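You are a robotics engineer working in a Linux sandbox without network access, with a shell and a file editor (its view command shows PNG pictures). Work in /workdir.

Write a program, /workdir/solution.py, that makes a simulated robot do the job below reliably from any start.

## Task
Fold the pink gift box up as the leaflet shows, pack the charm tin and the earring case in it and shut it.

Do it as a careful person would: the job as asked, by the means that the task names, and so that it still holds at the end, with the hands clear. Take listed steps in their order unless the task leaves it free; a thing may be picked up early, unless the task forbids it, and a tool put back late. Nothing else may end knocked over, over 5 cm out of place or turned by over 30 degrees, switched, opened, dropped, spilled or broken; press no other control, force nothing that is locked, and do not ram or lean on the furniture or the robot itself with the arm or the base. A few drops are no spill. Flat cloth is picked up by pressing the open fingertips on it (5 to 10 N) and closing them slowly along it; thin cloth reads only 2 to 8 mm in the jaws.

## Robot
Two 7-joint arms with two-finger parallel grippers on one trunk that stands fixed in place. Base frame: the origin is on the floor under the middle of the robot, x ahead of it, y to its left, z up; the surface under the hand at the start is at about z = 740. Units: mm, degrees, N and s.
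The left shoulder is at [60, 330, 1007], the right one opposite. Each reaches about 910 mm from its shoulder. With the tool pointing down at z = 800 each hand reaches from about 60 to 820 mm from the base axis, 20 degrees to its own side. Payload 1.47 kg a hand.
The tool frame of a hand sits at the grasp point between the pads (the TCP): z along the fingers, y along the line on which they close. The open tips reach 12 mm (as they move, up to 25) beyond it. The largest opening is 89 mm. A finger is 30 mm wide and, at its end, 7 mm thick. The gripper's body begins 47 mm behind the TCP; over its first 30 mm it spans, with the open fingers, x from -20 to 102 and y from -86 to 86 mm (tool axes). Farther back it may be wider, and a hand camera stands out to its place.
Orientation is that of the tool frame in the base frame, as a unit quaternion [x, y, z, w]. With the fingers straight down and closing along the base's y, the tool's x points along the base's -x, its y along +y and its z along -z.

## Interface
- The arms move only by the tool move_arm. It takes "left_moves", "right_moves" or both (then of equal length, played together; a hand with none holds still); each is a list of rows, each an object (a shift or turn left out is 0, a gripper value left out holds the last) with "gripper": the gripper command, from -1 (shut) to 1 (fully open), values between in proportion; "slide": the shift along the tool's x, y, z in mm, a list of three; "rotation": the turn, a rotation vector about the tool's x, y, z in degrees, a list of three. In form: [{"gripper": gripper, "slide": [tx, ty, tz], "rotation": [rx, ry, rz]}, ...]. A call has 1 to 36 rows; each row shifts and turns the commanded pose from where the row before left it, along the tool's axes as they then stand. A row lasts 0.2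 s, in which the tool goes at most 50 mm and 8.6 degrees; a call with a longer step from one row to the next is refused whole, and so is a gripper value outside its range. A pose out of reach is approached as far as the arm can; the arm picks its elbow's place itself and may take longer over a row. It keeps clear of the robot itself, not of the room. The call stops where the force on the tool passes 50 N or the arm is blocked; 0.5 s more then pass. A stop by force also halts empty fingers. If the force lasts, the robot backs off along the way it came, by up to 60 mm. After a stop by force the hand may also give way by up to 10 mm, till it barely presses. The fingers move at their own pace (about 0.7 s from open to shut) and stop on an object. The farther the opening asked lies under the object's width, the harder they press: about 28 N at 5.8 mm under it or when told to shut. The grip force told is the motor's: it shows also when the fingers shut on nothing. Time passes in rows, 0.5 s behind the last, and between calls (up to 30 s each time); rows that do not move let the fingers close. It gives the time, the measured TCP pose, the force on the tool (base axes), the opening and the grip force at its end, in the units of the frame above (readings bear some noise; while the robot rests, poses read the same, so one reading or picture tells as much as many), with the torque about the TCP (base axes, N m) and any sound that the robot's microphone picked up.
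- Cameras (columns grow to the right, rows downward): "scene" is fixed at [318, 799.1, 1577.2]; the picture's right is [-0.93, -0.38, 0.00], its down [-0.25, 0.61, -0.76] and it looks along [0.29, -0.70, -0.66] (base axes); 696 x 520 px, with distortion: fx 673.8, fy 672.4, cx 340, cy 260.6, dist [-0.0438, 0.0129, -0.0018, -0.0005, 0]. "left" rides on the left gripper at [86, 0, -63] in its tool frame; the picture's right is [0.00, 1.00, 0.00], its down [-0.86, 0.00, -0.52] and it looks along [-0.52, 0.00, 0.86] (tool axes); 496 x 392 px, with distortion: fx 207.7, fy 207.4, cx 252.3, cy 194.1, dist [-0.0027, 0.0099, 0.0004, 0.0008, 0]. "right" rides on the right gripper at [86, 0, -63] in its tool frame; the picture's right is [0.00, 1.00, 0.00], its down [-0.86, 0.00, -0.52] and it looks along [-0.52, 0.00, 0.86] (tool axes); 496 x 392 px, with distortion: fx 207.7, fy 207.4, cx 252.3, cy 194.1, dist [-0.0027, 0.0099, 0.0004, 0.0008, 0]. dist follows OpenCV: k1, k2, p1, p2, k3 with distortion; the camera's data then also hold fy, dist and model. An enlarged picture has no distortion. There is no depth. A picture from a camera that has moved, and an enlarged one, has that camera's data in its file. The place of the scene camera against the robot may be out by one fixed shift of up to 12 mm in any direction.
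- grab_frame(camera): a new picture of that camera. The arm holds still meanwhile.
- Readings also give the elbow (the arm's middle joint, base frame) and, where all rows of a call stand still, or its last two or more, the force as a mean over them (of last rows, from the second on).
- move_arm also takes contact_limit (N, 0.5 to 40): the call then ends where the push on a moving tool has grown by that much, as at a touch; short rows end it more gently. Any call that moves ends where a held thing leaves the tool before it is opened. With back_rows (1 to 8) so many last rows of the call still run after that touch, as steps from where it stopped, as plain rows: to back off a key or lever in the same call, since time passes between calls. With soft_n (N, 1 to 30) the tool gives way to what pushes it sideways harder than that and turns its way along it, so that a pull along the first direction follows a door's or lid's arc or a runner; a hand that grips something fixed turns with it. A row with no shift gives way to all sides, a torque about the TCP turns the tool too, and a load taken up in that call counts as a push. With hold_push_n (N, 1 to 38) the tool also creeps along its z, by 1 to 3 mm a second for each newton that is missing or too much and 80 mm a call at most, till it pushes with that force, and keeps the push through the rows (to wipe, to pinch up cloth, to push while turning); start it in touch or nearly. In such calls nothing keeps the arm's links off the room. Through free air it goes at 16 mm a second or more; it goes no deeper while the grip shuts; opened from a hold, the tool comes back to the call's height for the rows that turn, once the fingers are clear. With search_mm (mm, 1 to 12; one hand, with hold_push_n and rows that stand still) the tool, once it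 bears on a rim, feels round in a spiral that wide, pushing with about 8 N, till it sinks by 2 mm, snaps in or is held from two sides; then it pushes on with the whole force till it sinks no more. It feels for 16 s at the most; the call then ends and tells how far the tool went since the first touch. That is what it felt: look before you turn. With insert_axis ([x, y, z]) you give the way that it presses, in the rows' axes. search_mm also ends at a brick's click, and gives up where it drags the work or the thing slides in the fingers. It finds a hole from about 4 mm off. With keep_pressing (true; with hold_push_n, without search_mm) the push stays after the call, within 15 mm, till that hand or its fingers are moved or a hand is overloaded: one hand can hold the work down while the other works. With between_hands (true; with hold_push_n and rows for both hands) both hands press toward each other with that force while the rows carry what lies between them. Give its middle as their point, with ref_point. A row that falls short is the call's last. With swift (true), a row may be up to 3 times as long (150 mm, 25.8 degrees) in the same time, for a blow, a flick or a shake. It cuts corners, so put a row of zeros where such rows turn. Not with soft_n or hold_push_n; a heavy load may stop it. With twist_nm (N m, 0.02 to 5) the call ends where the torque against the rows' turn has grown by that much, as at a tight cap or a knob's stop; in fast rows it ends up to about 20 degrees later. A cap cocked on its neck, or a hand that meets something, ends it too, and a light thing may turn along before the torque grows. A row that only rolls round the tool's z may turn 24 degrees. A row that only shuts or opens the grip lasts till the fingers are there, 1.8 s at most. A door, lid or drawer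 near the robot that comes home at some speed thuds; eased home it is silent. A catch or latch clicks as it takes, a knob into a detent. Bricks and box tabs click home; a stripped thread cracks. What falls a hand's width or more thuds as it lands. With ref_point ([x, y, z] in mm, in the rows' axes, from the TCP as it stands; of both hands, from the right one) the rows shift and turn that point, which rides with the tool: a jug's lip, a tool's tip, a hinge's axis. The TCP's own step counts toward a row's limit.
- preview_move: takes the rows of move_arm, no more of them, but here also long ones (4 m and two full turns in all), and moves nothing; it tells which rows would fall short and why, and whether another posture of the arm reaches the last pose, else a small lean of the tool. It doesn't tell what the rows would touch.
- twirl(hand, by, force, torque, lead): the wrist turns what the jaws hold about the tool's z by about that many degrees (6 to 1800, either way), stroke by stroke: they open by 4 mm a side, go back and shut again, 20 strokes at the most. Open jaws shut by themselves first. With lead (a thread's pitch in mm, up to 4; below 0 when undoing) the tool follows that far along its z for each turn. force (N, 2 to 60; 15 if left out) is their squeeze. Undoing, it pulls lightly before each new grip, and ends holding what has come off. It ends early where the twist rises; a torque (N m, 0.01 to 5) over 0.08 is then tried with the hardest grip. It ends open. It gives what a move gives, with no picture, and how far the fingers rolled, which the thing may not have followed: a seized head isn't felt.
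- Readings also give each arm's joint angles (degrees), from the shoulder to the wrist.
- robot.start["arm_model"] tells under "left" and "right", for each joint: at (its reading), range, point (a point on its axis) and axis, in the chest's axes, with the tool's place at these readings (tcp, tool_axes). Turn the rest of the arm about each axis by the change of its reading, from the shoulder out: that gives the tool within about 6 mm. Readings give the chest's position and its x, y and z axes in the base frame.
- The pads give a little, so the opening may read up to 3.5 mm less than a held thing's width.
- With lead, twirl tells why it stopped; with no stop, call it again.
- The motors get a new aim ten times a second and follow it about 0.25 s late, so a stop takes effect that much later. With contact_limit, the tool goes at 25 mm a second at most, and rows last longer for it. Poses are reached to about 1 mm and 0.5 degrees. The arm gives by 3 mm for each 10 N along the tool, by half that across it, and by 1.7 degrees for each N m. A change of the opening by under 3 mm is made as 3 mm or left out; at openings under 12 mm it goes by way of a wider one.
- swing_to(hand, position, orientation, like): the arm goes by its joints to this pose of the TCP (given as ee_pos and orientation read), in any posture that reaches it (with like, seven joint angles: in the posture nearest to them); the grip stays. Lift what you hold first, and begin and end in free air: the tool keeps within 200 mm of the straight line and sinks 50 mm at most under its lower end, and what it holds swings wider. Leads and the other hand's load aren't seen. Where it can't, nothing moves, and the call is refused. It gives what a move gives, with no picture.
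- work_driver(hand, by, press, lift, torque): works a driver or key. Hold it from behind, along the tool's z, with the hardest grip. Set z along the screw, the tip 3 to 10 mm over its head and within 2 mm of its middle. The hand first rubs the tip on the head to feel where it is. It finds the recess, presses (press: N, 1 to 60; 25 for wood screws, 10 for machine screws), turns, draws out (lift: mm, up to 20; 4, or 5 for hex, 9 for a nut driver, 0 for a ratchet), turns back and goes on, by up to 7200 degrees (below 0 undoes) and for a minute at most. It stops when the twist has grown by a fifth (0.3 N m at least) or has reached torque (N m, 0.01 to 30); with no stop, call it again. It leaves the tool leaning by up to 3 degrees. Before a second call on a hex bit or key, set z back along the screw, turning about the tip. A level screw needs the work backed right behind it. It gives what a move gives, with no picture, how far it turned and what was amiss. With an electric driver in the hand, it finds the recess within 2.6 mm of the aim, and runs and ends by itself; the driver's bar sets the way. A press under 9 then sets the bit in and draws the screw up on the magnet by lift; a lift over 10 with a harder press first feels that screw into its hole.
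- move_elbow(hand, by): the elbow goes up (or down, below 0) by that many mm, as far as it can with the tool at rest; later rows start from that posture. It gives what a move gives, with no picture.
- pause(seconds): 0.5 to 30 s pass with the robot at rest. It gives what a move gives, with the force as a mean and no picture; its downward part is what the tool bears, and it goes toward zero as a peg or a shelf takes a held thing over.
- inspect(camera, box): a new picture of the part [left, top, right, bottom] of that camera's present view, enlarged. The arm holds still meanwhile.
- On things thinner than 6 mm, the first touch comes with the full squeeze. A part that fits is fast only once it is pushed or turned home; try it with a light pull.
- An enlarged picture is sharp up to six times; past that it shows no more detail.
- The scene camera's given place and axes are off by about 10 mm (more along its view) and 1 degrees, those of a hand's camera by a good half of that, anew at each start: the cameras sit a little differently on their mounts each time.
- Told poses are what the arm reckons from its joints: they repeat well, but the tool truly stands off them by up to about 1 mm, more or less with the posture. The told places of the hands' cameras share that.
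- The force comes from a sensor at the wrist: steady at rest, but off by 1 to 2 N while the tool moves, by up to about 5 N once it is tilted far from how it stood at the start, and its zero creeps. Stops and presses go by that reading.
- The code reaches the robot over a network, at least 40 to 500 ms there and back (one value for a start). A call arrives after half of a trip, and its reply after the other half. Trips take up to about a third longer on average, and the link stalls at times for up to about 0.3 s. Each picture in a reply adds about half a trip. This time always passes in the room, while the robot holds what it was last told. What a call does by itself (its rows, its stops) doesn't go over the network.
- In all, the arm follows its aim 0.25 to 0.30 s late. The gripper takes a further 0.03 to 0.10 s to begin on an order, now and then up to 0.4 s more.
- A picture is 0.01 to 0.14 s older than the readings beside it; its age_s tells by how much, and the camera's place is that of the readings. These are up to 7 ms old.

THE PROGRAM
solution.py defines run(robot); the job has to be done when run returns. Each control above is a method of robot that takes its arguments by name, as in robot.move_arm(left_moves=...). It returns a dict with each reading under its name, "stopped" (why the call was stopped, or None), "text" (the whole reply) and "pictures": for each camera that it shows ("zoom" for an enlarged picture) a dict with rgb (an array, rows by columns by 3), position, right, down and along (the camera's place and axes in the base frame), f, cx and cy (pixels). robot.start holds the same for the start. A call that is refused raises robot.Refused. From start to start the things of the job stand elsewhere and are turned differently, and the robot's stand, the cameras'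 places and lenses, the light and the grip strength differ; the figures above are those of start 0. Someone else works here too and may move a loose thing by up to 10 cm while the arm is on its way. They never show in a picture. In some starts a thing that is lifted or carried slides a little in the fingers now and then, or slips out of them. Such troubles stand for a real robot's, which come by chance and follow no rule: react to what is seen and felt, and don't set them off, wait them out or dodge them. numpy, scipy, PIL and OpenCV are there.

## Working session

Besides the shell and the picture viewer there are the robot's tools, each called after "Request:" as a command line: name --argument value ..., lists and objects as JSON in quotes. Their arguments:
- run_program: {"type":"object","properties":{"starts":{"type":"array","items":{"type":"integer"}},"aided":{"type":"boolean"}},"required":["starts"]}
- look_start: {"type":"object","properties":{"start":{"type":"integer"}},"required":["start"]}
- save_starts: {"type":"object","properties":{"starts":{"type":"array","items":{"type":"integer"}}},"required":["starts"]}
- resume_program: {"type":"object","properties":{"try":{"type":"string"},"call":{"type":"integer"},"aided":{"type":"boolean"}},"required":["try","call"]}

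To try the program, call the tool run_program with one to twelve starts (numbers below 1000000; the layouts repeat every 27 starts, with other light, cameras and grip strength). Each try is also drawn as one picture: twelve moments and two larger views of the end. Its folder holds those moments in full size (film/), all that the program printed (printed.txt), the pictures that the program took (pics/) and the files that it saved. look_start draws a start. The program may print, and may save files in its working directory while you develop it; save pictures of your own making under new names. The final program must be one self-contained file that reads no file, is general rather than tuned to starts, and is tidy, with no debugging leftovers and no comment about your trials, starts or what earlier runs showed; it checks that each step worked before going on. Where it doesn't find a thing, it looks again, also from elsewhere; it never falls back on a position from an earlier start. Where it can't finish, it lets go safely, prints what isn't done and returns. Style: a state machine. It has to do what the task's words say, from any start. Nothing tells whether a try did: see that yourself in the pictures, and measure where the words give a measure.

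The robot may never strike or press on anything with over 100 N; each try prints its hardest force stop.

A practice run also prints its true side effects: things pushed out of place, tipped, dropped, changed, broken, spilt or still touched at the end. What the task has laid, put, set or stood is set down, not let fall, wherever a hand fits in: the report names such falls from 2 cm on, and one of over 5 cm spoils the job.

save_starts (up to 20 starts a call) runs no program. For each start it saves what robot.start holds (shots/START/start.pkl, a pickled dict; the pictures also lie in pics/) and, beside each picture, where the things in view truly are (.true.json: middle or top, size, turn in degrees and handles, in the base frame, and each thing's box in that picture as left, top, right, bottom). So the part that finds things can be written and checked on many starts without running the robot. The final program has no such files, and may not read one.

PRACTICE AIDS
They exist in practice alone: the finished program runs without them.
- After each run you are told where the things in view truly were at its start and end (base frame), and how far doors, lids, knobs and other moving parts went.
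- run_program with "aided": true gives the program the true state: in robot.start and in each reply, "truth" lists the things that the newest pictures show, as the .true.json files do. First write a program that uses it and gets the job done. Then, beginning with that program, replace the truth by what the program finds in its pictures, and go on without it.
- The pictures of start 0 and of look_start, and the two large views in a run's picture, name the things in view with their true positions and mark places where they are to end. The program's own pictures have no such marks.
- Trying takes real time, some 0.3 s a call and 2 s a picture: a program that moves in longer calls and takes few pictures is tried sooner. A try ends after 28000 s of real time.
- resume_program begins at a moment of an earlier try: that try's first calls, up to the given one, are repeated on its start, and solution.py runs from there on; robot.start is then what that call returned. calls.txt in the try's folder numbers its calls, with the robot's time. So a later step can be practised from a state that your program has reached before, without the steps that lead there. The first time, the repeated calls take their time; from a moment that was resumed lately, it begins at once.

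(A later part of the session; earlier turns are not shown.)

```bash
cd /workdir; cat src/e_*.py src/f_*.py
```

```text
# ------------------------------------------------------------------------- looking and holding

CAMERA_IN_TOOL = np.array([86.0, 0.0, -63.0])
EASY_REACH = 620.0
TIP_HALF_WIDTH, TIP_THICKNESS, TIP_ROUNDING = 16.0, 6.25, 4.0
OVER_WALLS, OVER_LID = 90.0, 235.0
REST = {hand: Pose(np.array([430.0, 0.0, 1040.0]) + OUTWARD[hand] * 380, downward(X), SHUT) for hand in HANDS}


def camera_pose(hand, eye, camera=X, lean=18):
    """The pose that has the hand's camera at `eye`; it leans and stays back as far as its reach needs."""
    back = unit(level(SHOULDER[hand] - eye))
    for more in range(0, 200, 3):
        axes = downward(camera, -X * lean + back * min(more, 21))
        pose = Pose(eye + back * 3 * max(more - 21, 0) - axes @ CAMERA_IN_TOOL, axes, SHUT)
        if wrist_distance(hand, pose) < EASY_REACH:
            break
    return pose


def on_surface(point, axes):
    """The pose of shut fingers whose lowest corner touches a level surface at `point`."""
    up = np.abs(axes[2])
    sag = up @ [TIP_HALF_WIDTH - TIP_ROUNDING, TIP_THICKNESS, -TIP_ROUNDING] + TIP_ROUNDING
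    return Pose(point + Z * sag - axes[:, 2] * finger_reach(SHUT), axes, SHUT)


def pressing(hand, point):
    """The shift that adds about 1 N to a downward press. The arm also gives away from its shoulder."""
    return 0.3 * unit(level(SHOULDER[hand] - point)) - 0.7 * Z


class Bench:
    """What is known of the things on the table, and the ways to look at them and hold them."""

    def __init__(self, robot):
        self.robot = robot
        self.arms = Arms(robot)
        self.mounts = {camera: np.zeros(6) for camera in HANDS}
        self.box = None
        self.locked = {}
        self.held = None
        self.headroom = OVER_WALLS

    def view(self, camera):
        return View(camera, self.robot.grab_frame(camera=camera)['pictures'][camera], self.mounts[camera])

    def go(self, hand, pose):
        """Go over everything that stands on the table, and then down to the pose."""
        if self.held and self.held[0] == hand:
            self.held = None
        if np.linalg.norm(self.arms.aim[hand].p - pose.p) > 1 or not np.allclose(self.arms.aim[hand].axes, pose.axes):
            self.arms.travel(hand, pose, self.headroom, down=True)

    def rest(self, hand):
        """Bring a hand out of the way. It goes by its joints, which also unwinds the elbow."""
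        arms = self.arms
        if self.held and self.held[0] == hand:
            self.held = None
        if np.linalg.norm(arms.aim[hand].p - REST[hand].p) > 5:
            arms.travel(hand, arms.aim[hand], self.headroom + 60)
            try:
                arms.swing(hand, REST[hand])
            except self.robot.Refused:
                self.go(hand, REST[hand])

    def withdraw(self, hand):
        """Let go of any card, and draw the fingers out along their length."""
        arms = self.arms
        if arms.tip(hand)[2] < TABLE + self.headroom:
            if arms.grips(hand):
                arms.grip(hand, max(60, arms.width(hand) + 10))
            arms.shift(hand, arms.aim[hand].axes[:, 2] * -70, step=15)

    def beside(self, hand, y=30):
        """The pose from which a hand sees the box without being in the other's way."""
        return camera_pose(hand, self.box.place((0, y, 300)) + X * 50 + OUTWARD[hand] * 125)

    def loose_folds(self):
        return [name for name, angle in self.box.folds.items() if abs(angle) > 3 and name not in self.locked]

    def look(self, hand, y=30, read=()):
        """Find the box anew from beside it, and with it the folds named in `read`."""
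        def match(box):
            box = read_folds(view, fit([view], box)[0], read)
            return fit([view], box, sorted({*self.loose_folds(), *read}))

        def guesses():
            yield self.box
            rough = locate([view], self.box, np.arange(-45, 46, 5))
            yield rough
            for shift in (X, Y, -X, -Y):
                yield self.box.moved(*shift[:2] * 15)
            for distance in (15, -15, 30, -30, 45, -45, 60, -60):
                yield rough.moved(*rough.axes[:2, 1] * distance)

        self.go(hand, self.beside(hand, y))
        view, best, best_share = self.view(hand), None, 0.6
        for box, share in map(match, guesses()):
            if share > best_share + 0.03:
                best, best_share = box, share
            if best_share > 0.8:
                break
        if not best:
            raise Trouble('the box is not to be seen as it should be')
        self.box = best
        return view

    def find_box(self, read):
        """Look for a box that may have moved far: from either side, and from ahead and behind."""
        for y, hand in product((30, 110, -30), HANDS):
            try:
                return self.look(hand, y, read)
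            except Trouble:
                self.rest(hand)
        raise Trouble('the box is not to be found')

    def press(self, poses, force):
        """Come down on the poses, one for each hand, and press there with `force`."""
        arms = self.arms
        for hand, pose in poses.items():
            self.go(hand, pose._replace(p=pose.p + Z * 65))
        if not arms.move_both({hand: [Pose(pose.p + Z * 5)] + STILL * 2 for hand, pose in poses.items()}, touch=6):
            raise Trouble('a hand met something on its way down')
        unloaded = {hand: arms.force(hand)[2] for hand in poses}
        aims, missing = {hand: pose.p for hand, pose in poses.items()}, dict.fromkeys(poses, force * 0.65)
        for _ in range(5):
            aims = {hand: aim + pressing(hand, aim) * missing[hand] for hand, aim in aims.items()}
            arms.move_both({hand: [Pose(aim)] + STILL * 2 for hand, aim in aims.items()}, step=3)
            missing = {hand: force - arms.force(hand)[2] + unloaded[hand] for hand in poses}
            if max(missing.values()) < 0.12 * force:
                return
        raise Trouble('nothing bears the hand where the card should be')

    def hold(self, hand, point, camera, lean, force=25, y=30):
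        """Hold the box down at a point with one hand and look at it with the other."""
        if self.held != (hand, point):
            self.go(OTHER[hand], self.beside(OTHER[hand], y))
            self.press({hand: on_surface(self.box.place(point), self.box.axes @ downward(camera, lean))}, force)
            pressed = self.box.place(point)
            self.look(OTHER[hand], y)
            if np.linalg.norm(self.box.place(point) - pressed) > 12:
                raise Trouble('the box has been moved')
            self.held = hand, point

    def hold_flat(self, hand, y=0):
        """Hold the middle strip of the blank from the hand's own side."""
        side = SIDE[hand]
        self.hold(hand, (side * 35, y, CARD), X * side, (side * 15, 0), y=max(y - 40, 30))


# ----------------------------------------------------------------------------------- folding

FRONT, BACK = -1, 1
ELBOW_BACK = [12, -44, 56, 157, 22, 38, 132]


def outer_face(folds, lengths):
    """The end of a chain of panels hinged to the base, on its outer face, and that face's normal.

    Like all sections here it is given as (distance from the base's middle, height)."""
    point, heading = np.array([HALF_DEPTH, CARD / 2]), 0
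    for fold, length in zip(folds, lengths):
        heading += fold
        point = point + length * cos_sin(heading)
    normal = cos_sin(heading - 90)
    return point + normal * CARD / 2, normal


def finger_axes(lean):
    """In a section, for a hand that leans outward: the way to the inner finger's back, and up it."""
    return np.array([cos_sin(180 - lean), cos_sin(90 - lean)])


def pad_under(point, lean, up):
    """Where the inner pad's tip is when `point` lies on that finger's back, `up` from its tip."""
    return point - (13.3, up) @ finger_axes(lean)


def pad_against(point, normal, lean):
    """Where the inner pad's tip is when that finger's foremost corner pushes on a face."""
    corners = np.array([(0, 0), (TIP_THICKNESS, 0), (13.3, 8.5)]) @ finger_axes(lean)
    height = corners @ normal
    weights = np.exp((height.min() - height) / 1.5)
    touch = weights @ corners / weights.sum()
    return point - touch - normal * (height.min() - touch @ normal)


class Folder(Bench):
    """The hand movements that fold the card. It springs back by half, so each fold is overbent."""

    def __init__(self, robot):
        super().__init__(robot)
        self.unloaded = 0.0

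    def lift_edge(self, hand, hinge, outward, length):
        """Press a fingertip against the edge of a panel that lies flat and raise it by friction."""
        arms, box = self.arms, self.box
        along = np.cross(outward, Z)
        axes = downward(along * np.sign((box.axes @ along)[0]))

        def at(angle, radius, height):
            c, s = cos_sin(angle)
            return box.pose(hinge + outward * (radius * c + TIP_THICKNESS) + Z * (radius * s + height), axes)

        self.go(hand, at(0, length + 5, 30))
        arms.move(hand, [at(0, length + 5, 6)] + STILL * 2, step=12)
        unloaded = arms.force(hand)
        for height in np.arange(-1.5, -7, -1.5):
            arms.move(hand, [at(0, length + 5, height)] + STILL * 2, step=4)
            if (arms.force(hand) - unloaded)[2] > 1:
                break
        for radius in (length - 7, length - 8.5, length - 10):
            push = [at(0, part, height) for part in np.linspace(length + 5, radius, 4)] + STILL * 2
            arc = [at(angle, radius, height + 1) for angle in (1, 3, 6, *range(10, 61, 5))]
            arms.move(hand, push + arc + STILL * 2, step=8)
            raised = (arms.force(hand) - unloaded) @ box.axes @ outward > 2.5
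            arms.move(hand, [at(60, length + 12, 0)])
            if raised:
                return
            arms.move(hand, [at(20, length + 14, 0), at(0, length + 10, 4)])
        raise Trouble("a panel's edge would not lift")

    def sweep(self, hand, hinge, outward, length, top, back):
        """Push a raised panel over to `top` degrees with the fingers' narrow side and ease it back."""
        def at(angle, gap=0):
            c, s = cos_sin(angle)
            if angle <= 90:
                overlap = max(8, 20 - angle / 7.5)
                reach, height = length * c + CARD / 2 * s + 3 + gap, length * s - CARD / 2 * c - overlap
            else:
                reach, height = (length - 8) * c + (CARD / 2 + 3) * s, (length - 8) * s - (CARD / 2 + 3) * c
            tip = hinge + outward * (reach + TIP_HALF_WIDTH - TIP_ROUNDING) + Z * (max(height + CARD / 2, 6) - 4)
            return self.box.pose(tip, downward(outward))

        start = at(15, 8)
        self.arms.move(hand, [start._replace(p=start.p + Z * height) for height in (40, 20, 6, 0)]
                       + [at(15, 4), at(15), at(18), at(21), at(25)]
                       + [at(angle) for angle in np.linspace(30, top, int((top - 30) / 7) + 1)] + STILL)
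        self.arms.move(hand, [at(angle) for angle in np.linspace(top, back, 6)] + [at(back, 8)])

    def sweep_ear(self, hand, end, top):
        """Push an ear round its upright hinge to `top` degrees, ease it back, and leave it."""
        side = SIDE[hand]

        def at(angle, gap=0, radius=42):
            c, s = cos_sin(angle)
            along, normal = np.array([-side * s, end * c, 0]), np.array([side * c, end * s, 0])
            corner = np.array([side * TIP_HALF_WIDTH * np.clip(4 * c, -1, 1), end * 10 * np.clip(4 * s, 0, 1), 0])
            hinge = np.array([side * (HALF_WIDTH + 2), end * EAR_HINGE, 14])
            return self.box.pose(hinge + along * radius + normal * (CARD / 2 + gap) + corner, downward(X * side))

        self.go(hand, at(0, 42))
        self.arms.move(hand, [at(0, 28), at(0, 14)] + [at(angle) for angle in np.linspace(0, top, 20)] + STILL)
        self.arms.move(hand, [at(angle) for angle in np.linspace(top, 125, 5)])

    def stand_sides(self):
        """Push both sides upright at once; folding the ears leaves them leaning outward."""
        def at(hand, x):
            return self.box.pose((SIDE[hand] * x, 0, 28), downward(X * SIDE[hand]))

        for hand in HANDS:
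            self.go(hand, at(hand, 145))
        upright = HALF_WIDTH + CARD / 2 + TIP_HALF_WIDTH
        self.arms.move_both({hand: [at(hand, upright)] + STILL + [at(hand, 135)] for hand in HANDS}, step=15)

    def astride(self, end, x, pad, lean, opening=SHUT):
        """The pose of a hand that leans over the front or back wall, its inner pad's tip at `pad`."""
        if opening is None:  # the outer finger stays on the wall
            opening = (HALF_DEPTH + 1.5 - pad[0]) / cos_sin(lean)[0]
        reach, height = pad - finger_axes(lean)[0] * opening / 2
        return self.box.pose((x, end * reach, height), downward(X, (0, end * lean)), opening)

    def on_inner_wall(self, folds, reach, opening=SHUT, lean=25, x=15):
        """The pose with the inner finger on the inner wall, `reach` from its hinge."""
        pad = pad_against(*outer_face(folds, (WALL, WALL_TOP, reach)), lean)
        return self.astride(FRONT, x, pad, lean, opening)

    def reach_front_end(self):
        """Bring the right hand over the front end, close to the trunk, with its wrist off its limit."""
        self.arms.swing(RIGHT, self.astride(FRONT, 15, np.array([175, 150]), 25), ELBOW_BACK)

    def crease_front_wall(self):
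        """Reach under the front end, which overhangs the table, and push it up and ease it back."""
        def under(angle, up, gap=(0, 0)):
            edge, _ = outer_face((angle, angle / 12, angle / 12), (WALL, WALL_TOP, INNER_WALL))
            return self.astride(FRONT, 15, pad_under(edge, 25, up) + gap, 25)

        wall = np.clip(self.box.folds['front wall'], 0, 45)
        self.go(RIGHT, under(wall, 27, (25, 40)))
        if not self.arms.move(RIGHT, [under(wall, 33, (25, 0)), under(wall, 33, (7, 0))], touch=8):
            raise Trouble('the finger has not got under the front end')
        lift = [under(angle, 27 - angle / 11) for angle in np.arange(wall, 56, 5)]
        stand = [self.on_inner_wall((angle, 5, 5), 35) for angle in range(60, 91, 5)]
        self.arms.move(RIGHT, [under(wall, 33, (2, 0))] + lift + stand + STILL)
        self.arms.move(RIGHT, [self.on_inner_wall((angle, 0, 0), 35) for angle in range(80, 29, -10)])

    def bear_on_back_ears(self):
        """Press the back ears down with the open left hand: that holds the box with its sides upright."""
        def at(height, opening):
            return self.box.pose((0, EAR_HINGE, height), downward(Y, (0, 12)), opening)

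        arms = self.arms
        self.go(LEFT, at(OVER_WALLS, WIDE))
        arms.move(LEFT, [at(64, WIDE)] + STILL * 2, step=10)
        self.unloaded = arms.force(LEFT)[2]
        steps = (59, WIDE), (56, 85), (53, 81), (50, 78), (45, 75), (39, 75), (34, 75), (30, 75)
        arms.move(LEFT, [at(*step) for step in steps for _ in range(3)] + STILL * 2, step=10)
        self.check_back_ears()

    def check_back_ears(self):
        if self.arms.force(LEFT)[2] - self.unloaded < 2:
            raise Trouble('the back ears have slipped from under the fingers')

    def bend_wall_top(self):
        """Stand the front wall up and bend its top over the ears.

        The finger first slides toward the hinge, so that its friction holds the box down. It then
        works at the inner wall's very end, where the tabs won't dig into the base."""
        arms, on_wall = self.arms, self.on_inner_wall
        stand = [on_wall((wall, 4, 4), min(46, 60 - wall / 5)) for wall in (35, 45, 55, 65, 75, 83, 90)]
        bend = [on_wall((90, top, 8), 41 - top / 4.6) for top in (8, 18, 30, 40, 52)]
        ease = [on_wall((90, 35, 6), 30), on_wall((90, 20, 3), 31)]
        straddle = [on_wall((90, 20, 3), 31 + 15 * part, 4 + 54 * part, x=15 + 30 * part)
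                    for part in np.linspace(0, 1, 6)]
        arms.move(RIGHT, stand + STILL + bend + STILL + ease + straddle + STILL * 2)
        steps = (35, 6, 47), (48, 8, 46), (58, 10, 45), (65, 14, 45), (70, 20, 45)
        arms.move(RIGHT, [on_wall((90, top, inner), reach, 58, x=TAB) for top, inner, reach in steps] + STILL * 2)

    def raise_curled_wall(self):
        """Straddle a front end that has sprung back curled, and stand it up with the outer finger."""
        def at(reach, height, lean=25):
            return self.astride(FRONT, TAB, (reach, height) + finger_axes(lean)[0] * 80, lean, 80)

        self.go(RIGHT, at(135, 90))
        arc = [at(*outer_face([angle], [WALL - 8])[0]) for angle in (35, 45, 55, 65, 75, 83, 89)]
        self.arms.move(RIGHT, [at(135, 20)] + arc + STILL + [at(HALF_DEPTH + 2, 42, 32)]
                       + [self.on_inner_wall((90, 70, 20), 45, 58, x=TAB)] + STILL * 2, step=6, turn=3)

    def pinch_inner_wall(self):
        """Roll the inner wall down into the box, and pinch it against the front wall."""
        arms, on_wall = self.arms, self.on_inner_wall
        steps = (25, 45, 18), (40, 45, 12), (55, 45.5, 5), (66, 46.5, 0), (74, 48.5, 0)
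        roll = [on_wall((90, 80, inner), reach, None, lean, TAB) for inner, reach, lean in steps for _ in range(4)]
        arms.move(RIGHT, roll + STILL * 2)
        for height, lean in ((8, 0), (7, -3), (10, 6), (7, -3), (10, 8)):
            arms.move(RIGHT, [self.pinching(gap, height, lean) for gap in (26, 20, 15, 10)] + STILL * 5)
            if arms.width(RIGHT) < 14:
                break
        arms.move(RIGHT, [self.pinching(9.4, 9)] + STILL * 2)
        if not 7.5 < arms.width(RIGHT) < 12:
            raise Trouble('the inner wall is not against the front wall')

    def pinching(self, gap, height, lean=0):
        return self.astride(FRONT, TAB, np.array([HALF_DEPTH + 1.5 - gap, height]), lean, gap)._replace(opening=SHUT)

    def press_tabs_home(self):
        """Press on the wall top with the left hand, and end the pinch, so that the tabs go down.

        Tabs that have sprung off their slots are pinched back over them under that load."""
        def press_up_to(force):
            for _ in range(14):
                if arms.force(LEFT)[2] - unloaded < force:
                    arms.shift(LEFT, pressing(LEFT, over.p) * 4)

        arms, before = self.arms, self.arms.clicks
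        over = on_surface(self.box.place((-50, -63, 60)), self.box.axes @ downward(Y, (-20, 6)))
        arms.move(LEFT, [Pose(arms.aim[LEFT].p + Z * 60)])
        self.go(LEFT, over)
        unloaded = arms.force(LEFT)[2]
        press_up_to(26)
        for _ in range(4):
            arms.grip(RIGHT, 16)
            press_up_to(31)
            if arms.clicks - before >= 2:
                break
            arms.grip(RIGHT, SHUT)
        arms.grip(RIGHT, 60)
        arms.move(LEFT, [over])
        return arms.clicks - before

    def hold_front_wall(self, y):
        c, s = cos_sin(25)
        self.hold(RIGHT, (0, -HALF_DEPTH - 6 * c, 48.4 - 6 * s), -Y, (0, -25), force=22, y=y)

    def carry_by_front_wall(self, goal):
        def at(box, height, opening):
            return box.pose((25, -63.2, height), downward(X), 9)._replace(opening=opening)

        self.go(RIGHT, at(self.box, 70, 35))
        if not self.arms.move(RIGHT, [at(self.box, 25, 35)], touch=6):
            raise Trouble('the fingers missed the front wall')
        self.arms.grip(RIGHT, SHUT)
        if self.arms.width(RIGHT) < 5:
            raise Trouble('the fingers missed the front wall')
        self.arms.move(RIGHT, [at(goal, 26, SHUT)] + STILL, step=15, turn=5)
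        self.box = goal
        self.arms.grip(RIGHT, 35)

    def lift_lid_by_flap(self):
        """Pinch the tuck flap and lift the lid by it, so that a finger can get under the lid."""
        def at(wall, lid, flap, opening=SHUT, reach=18):
            point, normal = outer_face((wall, lid, flap), (WALL, LID, reach))
            y, z = point - normal * CARD / 2
            return self.box.pose((0, y, z), downward(X, (0, 90 - wall - lid - flap)), opening)

        arms, flap = self.arms, self.box.folds['flap'] + 6
        self.go(LEFT, at(0, 0, flap, 40, 90))
        arms.move(LEFT, [at(0, 0, flap, 40), at(0, 0, flap, 20), at(0, 0, flap)] + STILL * 3, step=20)
        up = (4, 2, 2), (10, 4, 4), (18, 6, 6), (28, 8, 8), (38, 8, 9), (50, 10, 10)
        back = (50, 10, 10), (38, 6, 9), (28, 4, 8), (20, 2, 7)
        arms.move(LEFT, [at(wall, lid, flap - less) for wall, lid, less in up + back] + STILL)
        arms.move(LEFT, [at(20, 2, flap - 7, 40)] * 3 + [at(20, 2, flap - 7, 40, 75)])

    def on_lid(self, wall, lid, reach, opening=SHUT, lean=42, gap=0):
        point, normal = outer_face((wall, lid), (WALL, reach))
        return self.astride(BACK, 0, pad_against(point + normal * gap, normal, lean), lean, opening)

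    def crease_back_wall(self):
        """Get a finger under the lid's end, push the back wall upright, and ease it back."""
        def under(wall, lid, up, gap=(0, 0)):
            edge, _ = outer_face((wall, lid), (WALL, LID))
            return self.astride(BACK, 0, pad_under(edge, 42, up) + gap, 42)

        arms = self.arms
        arms.move(LEFT, [Pose(arms.aim[LEFT].p + self.box.axes @ Y * 90), under(12, 0, 26, (50, 60)),
                         under(12, 0, 26, (25, 0)), under(12, 0, 26)])
        arms.move(LEFT, [under(*step) for step in ((16, 2, 26), (22, 4, 25), (30, 6, 24), (38, 7, 22))] + STILL
                  + [self.on_lid(wall, 10, 108) for wall in (44, 52, 60, 68, 76, 84, 90)] + STILL)
        arms.move(LEFT, [self.on_lid(wall, 0, 108) for wall in range(85, 39, -9)] + [self.on_lid(40, 0, 108, gap=25)])

    def narrow_side_against(self, point, normal):
        """The pose of the right hand, in front of the box, with its narrow side touching a face."""
        inward, up = finger_axes(25) * (-1, 1)
        y, z = point + TIP_ROUNDING * (normal - up) - (TIP_HALF_WIDTH - TIP_ROUNDING) * inward
        return self.box.pose((0, y, z), downward(-Y, (0, -25)))

    def lower_lid(self):
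        """Stand the back wall up with the left hand, and bend the lid down from astride that wall."""
        wall = min(self.box.lid_rise(), 35)
        self.go(LEFT, self.on_lid(wall - 8, 0, 108, gap=25))
        stand = [self.on_lid(angle, 8, 108) for angle in np.linspace(wall - 12, 90, 9)]
        bend = [self.on_lid(90, *step) for step in ((17, 100), (22, 88), (28, 76), (36, 66), (45, 58))]
        self.arms.move(LEFT, stand + STILL + bend + STILL)
        self.arms.move(LEFT, [self.on_lid(90, 45, 58, opening) for opening in np.linspace(4, 64, 10)] + STILL * 3
                       + [self.on_lid(90, 52, 58, 70), self.on_lid(90, 58, 58, 73), self.on_lid(90, 58, 58, None)]
                       + STILL * 2)

    def tuck_flap(self):
        """Bend the flap in behind the front wall with the right hand while the left shuts the lid."""
        def on_flap(lid, flap, reach, gap=0):
            point, normal = outer_face((90, lid, flap), (WALL, LID, reach))
            return self.narrow_side_against(point + normal * gap, normal)

        def in_front(y, z):
            return self.narrow_side_against(np.array([y, z]), np.array([-1, 0]))

        def on_lid(lid, lean=42):
            return self.on_lid(90, lid, 58, None, lean)

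        arms, self.held = self.arms, None
        arms.move(RIGHT, [in_front(-68, 56), in_front(-68, 64), in_front(-92, 70), in_front(-96, 105),
                          on_flap(57, 57, 30, 14)] + STILL, step=12)
        steps = (57, 57, 30), (60, 70, 30), (62, 85, 30), (64, 98, 28), (66, 110, 26)
        arms.move_both({LEFT: [on_lid(lid) for lid in (59, 62, 64, 66, 68)] + STILL,
                        RIGHT: [on_flap(*step) for step in steps] + STILL})
        arms.move_both({LEFT: [on_lid(72, 38), on_lid(77, 34)] + STILL,
                        RIGHT: [on_flap(70, 110, 22), on_flap(75, 107, 17)] + STILL})
        arms.move(RIGHT, [in_front(-70, 68), in_front(-85, 75)])
        arms.move(LEFT, [on_lid(*step) for step in ((82, 28), (87, 22), (90, 18)) for _ in range(4)])
        away = self.box.axes @ Y
        arms.move(LEFT, [Pose(arms.aim[LEFT].p + away * 4 + Z * 10), Pose(arms.aim[LEFT].p + away * 6 + Z * 60)])

    def press_lid_flush(self):
        def at(height):
            return self.box.pose((0, -35, height), downward(X))

        self.go(LEFT, at(OVER_WALLS + 15))
        self.arms.move(LEFT, [at(WALL + 1)] + STILL * 2, touch=10)
        if self.arms.tip(LEFT)[2] > TABLE + WALL + 8:
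            raise Trouble('the lid does not go down')
```

```bash
cd /workdir; cat src/g_*.py src/h_*.py
```

```text
# ---------------------------------------------------------------------------------- carrying

GRIP_HEIGHT = 4.0


class Carrier(Folder):
    """Finding, taking and setting down the tin and the case."""

    def __init__(self, robot):
        super().__init__(robot)
        self.seen = {}
        self.in_hand = dict.fromkeys(HANDS)

    def note_items(self, views):
        """Keep the newest clear sighting of each item."""
        for view in views:
            for item in (TIN, CASE):
                seen = find_item(view, item)
                if seen and seen.misfit < 10:
                    self.seen[item] = seen

    def floor_at(self, point):
        base = np.abs(self.box.local(point)[:2]) < (HALF_WIDTH, HALF_DEPTH)
        return CARD if base.all() else 0

    def search(self, item):
        """Look for an item from over its last place, and then from over all parts of the table."""
        spots = [np.array([x, y, TABLE]) for x in (560, 700) for y in (-380, -130, 130, 380)]
        if item in self.seen:
            last = self.seen.pop(item).p
            spots = [last] + sorted(spots, key=lambda spot: np.linalg.norm(spot - last))
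        for spot in spots:
            hand = LEFT if spot[1] > self.box.y else RIGHT
            self.rest(OTHER[hand])
            self.go(hand, camera_pose(hand, level(spot) + (40, 0, TABLE + 340)))
            seen = find_item(self.view(hand), item, self.floor_at(spot))
            if seen:
                self.seen[item] = seen
                return
        raise Trouble(f'the {item.name} is not to be seen')

    @staticmethod
    def grasp(hand, item, seen):
        """The pose that takes an item across its width; the hand leans back as far as its reach needs."""
        camera = unit(level(seen.p - SHOULDER[hand]))
        if item.length > item.width:
            length = turn_z(seen.heading) @ X
            camera = length * np.sign(length @ camera)
        for lean in range(0, 26, 5):
            height = GRIP_HEIGHT + finger_reach(item.width) + lean / 10
            pose = Pose(seen.p + Z * height, downward(camera, -camera * lean), item.width + 22)
            if wrist_distance(hand, pose) < FULL_REACH:
                break
        return pose

    def take(self, hand, item):
        """Take an item with upright fingers; one that lies too far for that is first brought nearer."""
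        self.pick_up(hand, item)
        if self.arms.aim[hand].axes[2, 2] > -0.999:
            place = self.seen[item].p
            self.move_over(hand, SHOULDER[hand] + unit(level(place - SHOULDER[hand])) * (FULL_REACH - 30))
            self.pick_up(hand, item)

    def move_over(self, hand, point):
        """Carry the held item low over the table to a point, and set it down there."""
        self.carry_to(hand, self.arms.aim[hand].p, 14)
        self.carry_to(hand, point, 14)
        self.set_down(hand)

    def pick_up(self, hand, item):
        arms = self.arms
        for _ in range(4):
            expected = self.seen[item]
            grasp = self.grasp(hand, item, expected)
            self.go(hand, grasp._replace(p=grasp.p + Z * 55))
            seen = find_item(self.view(hand), item, self.floor_at(expected.p))
            if not seen:
                self.search(item)
                continue
            self.seen[item] = seen
            if np.linalg.norm(seen.p - expected.p) < 12 and seen.misfit < 10:
                break
        else:
            raise Trouble(f'the {item.name} is not where it was seen')
        grasp = self.grasp(hand, item, seen)
        arms.move(hand, [grasp._replace(p=grasp.p + Z * 30)] + STILL)
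        if not arms.move(hand, [grasp], touch=6):
            raise Trouble(f'a finger came down on the {item.name}')
        arms.grip(hand, SHUT)
        self.in_hand[hand] = item
        self.check_grip(hand)

    def check_grip(self, hand):
        item = self.in_hand[hand]
        if abs(self.arms.width(hand) - item.width + 1) > 5:
            raise Trouble(f'the {item.name} is not in the fingers')

    def carry(self, hand, path, **options):
        self.arms.move(hand, path + STILL, carrying=True, **options)
        self.check_grip(hand)

    def carry_to(self, hand, point, height, axes=None):
        """Bring the held item over a point, with its foot `height` over the table."""
        lift = GRIP_HEIGHT + finger_reach(self.in_hand[hand].width)
        self.carry(hand, [Pose(level(point) + Z * (TABLE + height + lift), axes)], step=25, turn=6)

    def offset_in_hand(self, hand):
        tool = self.arms.pose(hand)
        return tool.axes[:, 0] * find_in_hand(self.view(hand), self.in_hand[hand], tool)

    def lower(self, hand):
        """Lower the held item until something bears it. False if that isn't the table or the base."""
        arms, over = self.arms, self.arms.aim[hand].p
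        lowest = level(over) + Z * (TABLE + self.floor_at(over) + finger_reach(self.in_hand[hand].width) + 0.5)
        if over[2] < lowest[2] + 14 or arms.move(hand, [Pose(lowest + Z * 14)], touch=4, carrying=True):
            arms.move(hand, [Pose(lowest)], step=2, touch=3, carrying=True)
        return arms.pose(hand).p[2] - lowest[2] < 19

    def release(self, hand):
        arms, item = self.arms, self.in_hand[hand]
        arms.grip(hand, max(item.width, arms.width(hand)) + 10)
        self.forget_load(hand)
        arms.move(hand, [Pose(arms.aim[hand].p + Z * 70), Pose(opening=item.width + 22)] + STILL, step=20)

    def forget_load(self, hand):
        """Note that the hand's item now lies about where the hand is."""
        p, axes, _ = self.arms.pose(hand)
        self.seen[self.in_hand[hand]] = Sighting(level(p) + Z * (TABLE + self.floor_at(p)), bearing(axes[:, 0]), np.inf)
        self.in_hand[hand] = None

    def set_down(self, hand):
        borne = self.lower(hand)
        self.check_grip(hand)
        if not borne:
            raise Trouble(f'the {self.in_hand[hand].name} came down on something')
        self.release(hand)

    def let_go(self):
        """Set down what is still held, leave the box alone, and bring both hands to rest."""
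        self.held = None
        for hand in HANDS:
            if self.in_hand[hand] and self.arms.grips(hand):
                self.lower(hand)
                self.release(hand)
            elif self.in_hand[hand]:
                self.forget_load(hand)
        for hand in sorted(HANDS, key=lambda hand: self.arms.force(hand)[2]):
            self.withdraw(hand)
        for hand in HANDS:
            self.rest(hand)


# ----------------------------------------------------------------------------------- the job

DRAG_MIDDLE, DRAG_GAIN = np.array([0.0, 30.0, CARD]), 1.15
CLEARANCE = 100.0
OVERVIEW = np.array([640.0, 0.0, TABLE + 340])
PLACES = {TIN: (LEFT, np.array([38.0, 3.0, CARD])), CASE: (RIGHT, np.array([-31.0, 3.0, CARD]))}
DOUBLE_WALL = {'front wall': 89.5, 'wall top': 90.5, 'inner wall': 89, 'left front ear': 90, 'right front ear': 90}
MOST_TRIES = 4
Step = namedtuple('Step', 'words folds', defaults=((),))
STEPS = {
    'survey': Step('finding the blank'),
    'clear_space': Step('making room'),
    'place_blank': Step('placing the blank'),
    'fold_sides': Step('folding the sides', ('left side', 'right side')),
    'fold_ears': Step('folding the ears', [name for name in PANELS if name.endswith(('side', 'ear'))]),
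    'roll_front_wall': Step('locking the front wall',
                            ('left side', 'right side', 'front wall', 'wall top', 'inner wall')),
    'fold_wings': Step("folding the lid's wings", ('left wing', 'right wing')),
    'turn_box': Step('turning the box'),
    'fold_flap': Step('folding the flap', ('flap',)),
    'raise_back_wall': Step('raising the back wall', ('back wall', 'lid')),
    'pack_tin': Step('packing the charm tin'),
    'pack_case': Step('packing the earring case'),
    'shut_lid': Step('shutting the lid', ('back wall', 'lid', 'flap'))}


def between(start, goal, shift, turn):
    """The box after a part of its shift and of its turn from `start` to `goal`."""
    yaw = start.yaw + wrap(goal.yaw - start.yaw) * turn
    middle = start.place(DRAG_MIDDLE) * (1 - shift) + goal.place(DRAG_MIDDLE) * shift
    x, y, _ = middle - turn_z(yaw) @ DRAG_MIDDLE
    return Box(x, y, wrap(yaw), start.folds)


def next_drag(start, goal):
    """The parts of the way to `goal` that one drag covers."""
    way = np.linalg.norm(goal.place(DRAG_MIDDLE) - start.place(DRAG_MIDDLE))
    return min(DRAG_GAIN, 120 / max(way, 1)), min(DRAG_GAIN, 60 / max(abs(wrap(goal.yaw - start.yaw)), 1))


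def clearance(point, boxes):
    outlines = (panel.outline.astype(np.float32) for panel in PANELS.values())
    hull = cv2.convexHull(np.concatenate(list(outlines)))
    return min(-cv2.pointPolygonTest(hull, tuple(box.local(point)[:2]), True) for box in boxes)


class Job(Carrier):
    """The state machine. Each state does a step, checks it, and returns the next state."""

    def __init__(self, robot):
        super().__init__(robot)
        self.folding_place = self.packing_place = None
        self.drags = 0

    def survey(self):
        """Find the blank, the table's edge and the items, and fit the hand cameras on the blank."""
        views = []
        for hand in HANDS:
            self.arms.swing(hand, REST[hand])
            views.append(self.view(hand))
        for hand in HANDS:
            self.go(hand, camera_pose(hand, OVERVIEW + OUTWARD[hand] * 190))
            views.append(self.view(hand))
        self.box = locate(views, Box(550, 0, 0), np.arange(0, 360, 5))
        if abs(self.box.y) > 400 or self.box.x > 800:
            raise Trouble('no blank lies within reach')
        for hand in HANDS:
            self.rest(OTHER[hand])
            out, middle = OUTWARD[hand], self.box.place((0, 45, 320))
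            middle = middle + out * max(0, -80 - middle @ out)
            for offset, camera, lean in ((X * 50 + out * 70, X, 18), (out * 130, out, 0), (out * -60, -out, 0)):
                self.go(hand, camera_pose(hand, middle + offset, camera, lean))
                views.append(self.view(hand))
        self.rest(RIGHT)
        self.box = locate(views[2:], self.box, np.arange(0, 360, 4))
        self.box, _ = fit(views, self.box, mounts=self.mounts, reaches=(14, 10, 5, 3, 2))
        if min(fit([view for view in views if view.camera == hand], self.box, reaches=(2,))[1] for hand in HANDS) < 0.7:
            raise Trouble('the flat blank is not to be seen')
        self.note_items(views)
        edge = table_edge(views)
        self.folding_place = Box(np.clip(edge + 118, 447, max(505, edge + 85)), 0, -90)
        self.packing_place = Box(max(505, edge + 95), -20, 0)
        return self.clear_space

    def space_needed(self):
        """Places that the blank and the box will pass through."""
        boxes = [self.box]
        for _ in range(5):
            start = boxes[-1]
            shift, turn = np.minimum(next_drag(start, self.folding_place), 1)
            boxes += [between(start, self.folding_place, shift * part, turn * part) for part in (0.25, 0.5, 0.75, 1)]
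        return boxes + [between(self.folding_place, self.packing_place, part, part) for part in np.linspace(0, 1, 7)]

    def clear_space(self):
        """Set aside an item that lies where the blank or the hands will go."""
        needed = self.space_needed()
        for item in PLACES:
            if item not in self.seen:
                self.search(item)
        for item, other in ((TIN, CASE), (CASE, TIN)):
            if clearance(self.seen[item].p, needed) > CLEARANCE:
                continue
            hand = LEFT if self.seen[item].p[1] > self.seen[other].p[1] else RIGHT
            spots = [np.array([x, y * OUTWARD[hand][1], TABLE]) for x in range(int(self.packing_place.x), 730, 15)
                     for y in range(200, 441, 15)]
            spots = [spot for spot in spots if np.linalg.norm(spot - self.seen[other].p) > 120]
            spot = max(spots, key=lambda spot: 10 * min(clearance(spot, needed), CLEARANCE + 15)
                       - np.linalg.norm(spot - self.seen[item].p))
            if clearance(spot, needed) < clearance(self.seen[item].p, needed) + 10:
                continue
            self.take(hand, item)
            self.move_over(hand, spot)
            self.rest(hand)
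        return self.place_blank

    def place_blank(self):
        """Drag the blank with two fingertips until its front end overhangs the table's edge."""
        hand = LEFT if self.box.y > 0 else RIGHT
        self.go(OTHER[hand], self.beside(OTHER[hand]))
        self.note_items([self.look(hand)])
        start, goal = self.box, self.folding_place
        slack = np.clip(self.drags - 4, 0, 4)
        if start.is_near(goal, 10 + slack, 4 + slack):
            self.drags = 0
            return self.fold_sides
        self.drags += 1
        if self.drags % 14 == 0:
            raise Trouble('the blank does not follow the fingers')
        if self.drags < 8 and min(clearance(seen.p, self.space_needed()) for seen in self.seen.values()) < 45:
            return self.clear_space
        span, spread, ahead = (48, 15, 0) if self.loose_folds() else (115, 0, 45)
        shift, turn = next_drag(start, goal)
        way = [between(start, goal, shift * part, turn * part) for part in np.linspace(0, 1, 5)]
        paths = {}
        for hand in HANDS:
            outward = OUTWARD[hand] @ way[2].axes
            paths[hand] = []
            for box in way:
                point = box.place(DRAG_MIDDLE + outward * span)
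                back = level(SHOULDER[hand] - point)
                lean = unit(back) * np.clip((np.linalg.norm(back) - 600) / 4.7, 0, 28) + box.axes @ outward * spread
                paths[hand].append(on_surface(point, downward(turn_z(ahead * SIDE[hand]) @ box.axes @ outward, lean)))
        self.press({hand: path[0] for hand, path in paths.items()}, 10)
        self.arms.move_both({hand: [pose._replace(p=pose.p + self.arms.aim[hand].p - path[0].p) for pose in path[1:]]
                             + STILL for hand, path in paths.items()}, step=5.5)
        self.arms.move_both({hand: [Pose(self.arms.aim[hand].p + Z * 40)] for hand in HANDS}, step=15)
        self.box = between(start, goal, shift / DRAG_GAIN, turn / DRAG_GAIN)
        return self.place_blank

    def fold_up(self, hand, name, middle, length, top, rest):
        """Raise a panel that the other hand holds, and check that it stays near `rest` degrees."""
        panel = PANELS[name]
        hinge = panel.hinge + middle
        if self.box.folds[name] < 20:
            self.lift_edge(hand, hinge, panel.outward, length)
        self.sweep(hand, hinge, panel.outward, length, top, rest - 15)
        self.box = self.box.folded({name: rest})
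        self.look(hand, max(hinge[1] - 40, 30), [name])
        if self.box.folds[name] < rest - 15:
            raise Trouble(f'the {name} is not up')

    def is_astray(self):
        """A front end that is still low must leave a finger room between the table and the trunk."""
        if self.box.folds['front wall'] < 30 and abs(self.box.x - self.folding_place.x) > 14:
            return True
        return not self.box.is_near(self.folding_place, 25, 10)

    def fold_sides(self):
        if self.is_astray():
            return self.place_blank
        for hand in (RIGHT, LEFT):
            if self.box.folds[hand + ' side'] < 50:
                self.hold_flat(OTHER[hand])
                self.fold_up(hand, hand + ' side', 0 * Y, 51, 136, 69)
        return self.fold_ears

    def fold_ears(self):
        if self.is_astray():
            return self.place_blank
        for hand in (LEFT, RIGHT):
            ears = {FRONT: hand + ' front ear', BACK: hand + ' back ear'}
            due = {end: name for end, name in ears.items() if self.box.folds[name] < 60}
            if not due:
                continue
            self.hold_flat(OTHER[hand])
            for end in due:
                self.sweep_ear(hand, end, 160 if end == FRONT else 179)
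            self.box = self.box.folded({hand + ' side': 55, **{name: 85 + 6 * end for end, name in due.items()}})
            self.look(hand, read=[hand + ' side', *due.values()])
            if min(self.box.folds[name] for name in due.values()) < 60:
                raise Trouble(f'a {hand} ear is not folded in')
        self.stand_sides()
        self.box = self.box.folded({hand + ' side': 69 for hand in HANDS})
        self.go(LEFT, self.beside(LEFT))
        self.look(RIGHT)
        return self.roll_front_wall

    def roll_front_wall(self):
        if self.is_astray():
            return self.place_blank
        self.hold(LEFT, (-48, 20, CARD), -X, (-15, 0), force=20)
        wall, curl = self.box.folds['front wall'], self.box.folds['wall top'] + self.box.folds['inner wall']
        self.reach_front_end()
        if curl < 55:
            self.crease_front_wall()
            self.box = self.box.folded({'front wall': 45})
            self.bear_on_back_ears()
            self.bend_wall_top()
        else:
            self.bear_on_back_ears()
            self.raise_curled_wall()
        self.box = self.box.folded({'wall top': 35, 'inner wall': 20})
        self.check_back_ears()
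        self.box = self.box.folded({'front wall': 50, 'wall top': 40, 'inner wall': 55})
        self.pinch_inner_wall()
        stood_before = wall > 80 and curl > 160
        if self.press_tabs_home() < 2 and not stood_before:
            raise Trouble('the tabs have not clicked into their slots')
        self.box = self.box.folded({**DOUBLE_WALL, 'left side': 90, 'right side': 90})
        self.go(LEFT, self.beside(LEFT))
        self.look(RIGHT)
        self.box, self.locked = self.box.folded(DOUBLE_WALL), DOUBLE_WALL
        return self.fold_wings

    def fold_wings(self):
        for hand in (RIGHT, LEFT):
            if self.box.folds[hand + ' wing'] < 75:
                self.hold_flat(OTHER[hand], 190)
                self.fold_up(hand, hand + ' wing', WING_MIDDLE * Y, 42.6, 176, 90)
        return self.turn_box

    def turn_box(self):
        """Turn the box side-on, where one hand reaches its front and the other its lid."""
        self.rest(LEFT)
        self.look(RIGHT)
        if not self.box.is_near(self.packing_place, 15, 6):
            self.carry_by_front_wall(self.packing_place.folded(self.box.folds))
            self.look(RIGHT)
        if not self.box.is_near(self.packing_place, 15, 6):
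            raise Trouble('the box has not followed the hand')
        return self.fold_flap

    def fold_flap(self):
        """The flap is overbent only a little: its spring against the front wall keeps the lid shut."""
        if self.box.folds['flap'] < 45:
            self.hold(RIGHT, (0, 165, CARD), X, (0, -18), y=200)
            self.fold_up(LEFT, 'flap', 0 * X, 43.4, 120, 60)
        return self.raise_back_wall

    def raise_back_wall(self):
        if self.box.lid_rise() < 22:
            self.hold_front_wall(90)
            self.headroom = OVER_LID
            self.lift_lid_by_flap()
            self.crease_back_wall()
            self.box = self.box.folded({'back wall': 35, 'lid': 6})
            self.look(LEFT, 60, ['back wall', 'lid'])
        if self.box.lid_rise() < 22:
            raise Trouble('the back wall is not up')
        return self.pack_tin

    def is_packed(self, item):
        seen = self.seen[item]
        return (np.abs(self.box.local(seen.p)[:2] - (0, 3)) < (48, 24)).all() and seen.misfit < 12

    def pack(self, item):
        """Carry an item low over the table to the box, and over the wall to its place."""
        hand, place = PLACES[item]
        if self.is_packed(item):
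            return
        self.rest(OTHER[hand])
        self.take(hand, item)
        start, axes = self.seen[item].p, self.box.axes @ downward(X)
        gate = self.box.place((165, 0, 0) if hand == LEFT else (place[0], -140, 0))
        if not self.floor_at(start):
            self.carry_to(hand, start, 14)
            if hand == LEFT:
                self.carry_to(hand, (gate[0], start[1]), 14, axes)
            self.carry_to(hand, gate, 14, axes)
        self.carry_to(hand, self.arms.aim[hand].p, 66)
        self.carry_to(hand, self.box.place(place) - self.offset_in_hand(hand), 66, axes)
        self.set_down(hand)
        seen = find_item(self.view(hand), item, CARD)
        self.look(hand)
        if seen:
            self.seen[item] = seen
        else:
            self.search(item)
        if not self.is_packed(item):
            raise Trouble(f'the {item.name} does not lie in the box')

    def pack_tin(self):
        self.pack(TIN)
        return self.pack_case

    def pack_case(self):
        self.pack(CASE)
        return self.shut_lid

    def is_tucked(self):
        return self.box.folds['back wall'] > 75 and self.box.folds['back wall'] + self.box.folds['lid'] > 163

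    def shut_lid(self):
        if not self.is_tucked():
            self.hold_front_wall(20)
            self.lower_lid()
            self.tuck_flap()
            self.box = self.box.folded({'back wall': 88, 'lid': 93, 'flap': 87})
            self.rest(RIGHT)
            self.look(LEFT, 0, ['back wall', 'lid'])
        if self.is_tucked():
            self.press_lid_flush()
            self.look(LEFT, 0, ['back wall', 'lid'])
        if not self.is_tucked():
            raise Trouble('the lid has not stayed shut')
        self.rest(LEFT)
        return None

    def recover(self, step):
        """Let go, and find out how the box stands and where any item that was lost lies."""
        lost = [item for item in self.in_hand.values() if item]
        self.let_go()
        if self.folding_place:
            self.find_box([name for name in step.folds if name not in self.locked])
        for item in lost:
            self.search(item)

    def run(self, state):
        """Step through the states; one that meets trouble is tried again from a safe pose."""
        troubles, upset = Counter(), False
        while state and troubles[state] < MOST_TRIES:
            step = STEPS[state.__name__]
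            try:
                if upset:
                    self.recover(step)
                state, upset = state(), False
            except (Trouble, self.robot.Refused) as trouble:
                print(f'Trouble in {step.words}: {trouble}')
                troubles[state] += 1
                upset = True
        if state:
            self.give_up(step)

    def give_up(self, step):
        steps = list(STEPS.values())
        print('Not done:', '; '.join(later.words for later in steps[steps.index(step):]))
        try:
            self.let_go()
        except (Trouble, self.robot.Refused) as trouble:
            print('The hands may not be clear:', trouble)


def run(robot):
    job = Job(robot)
    job.run(job.survey)
```

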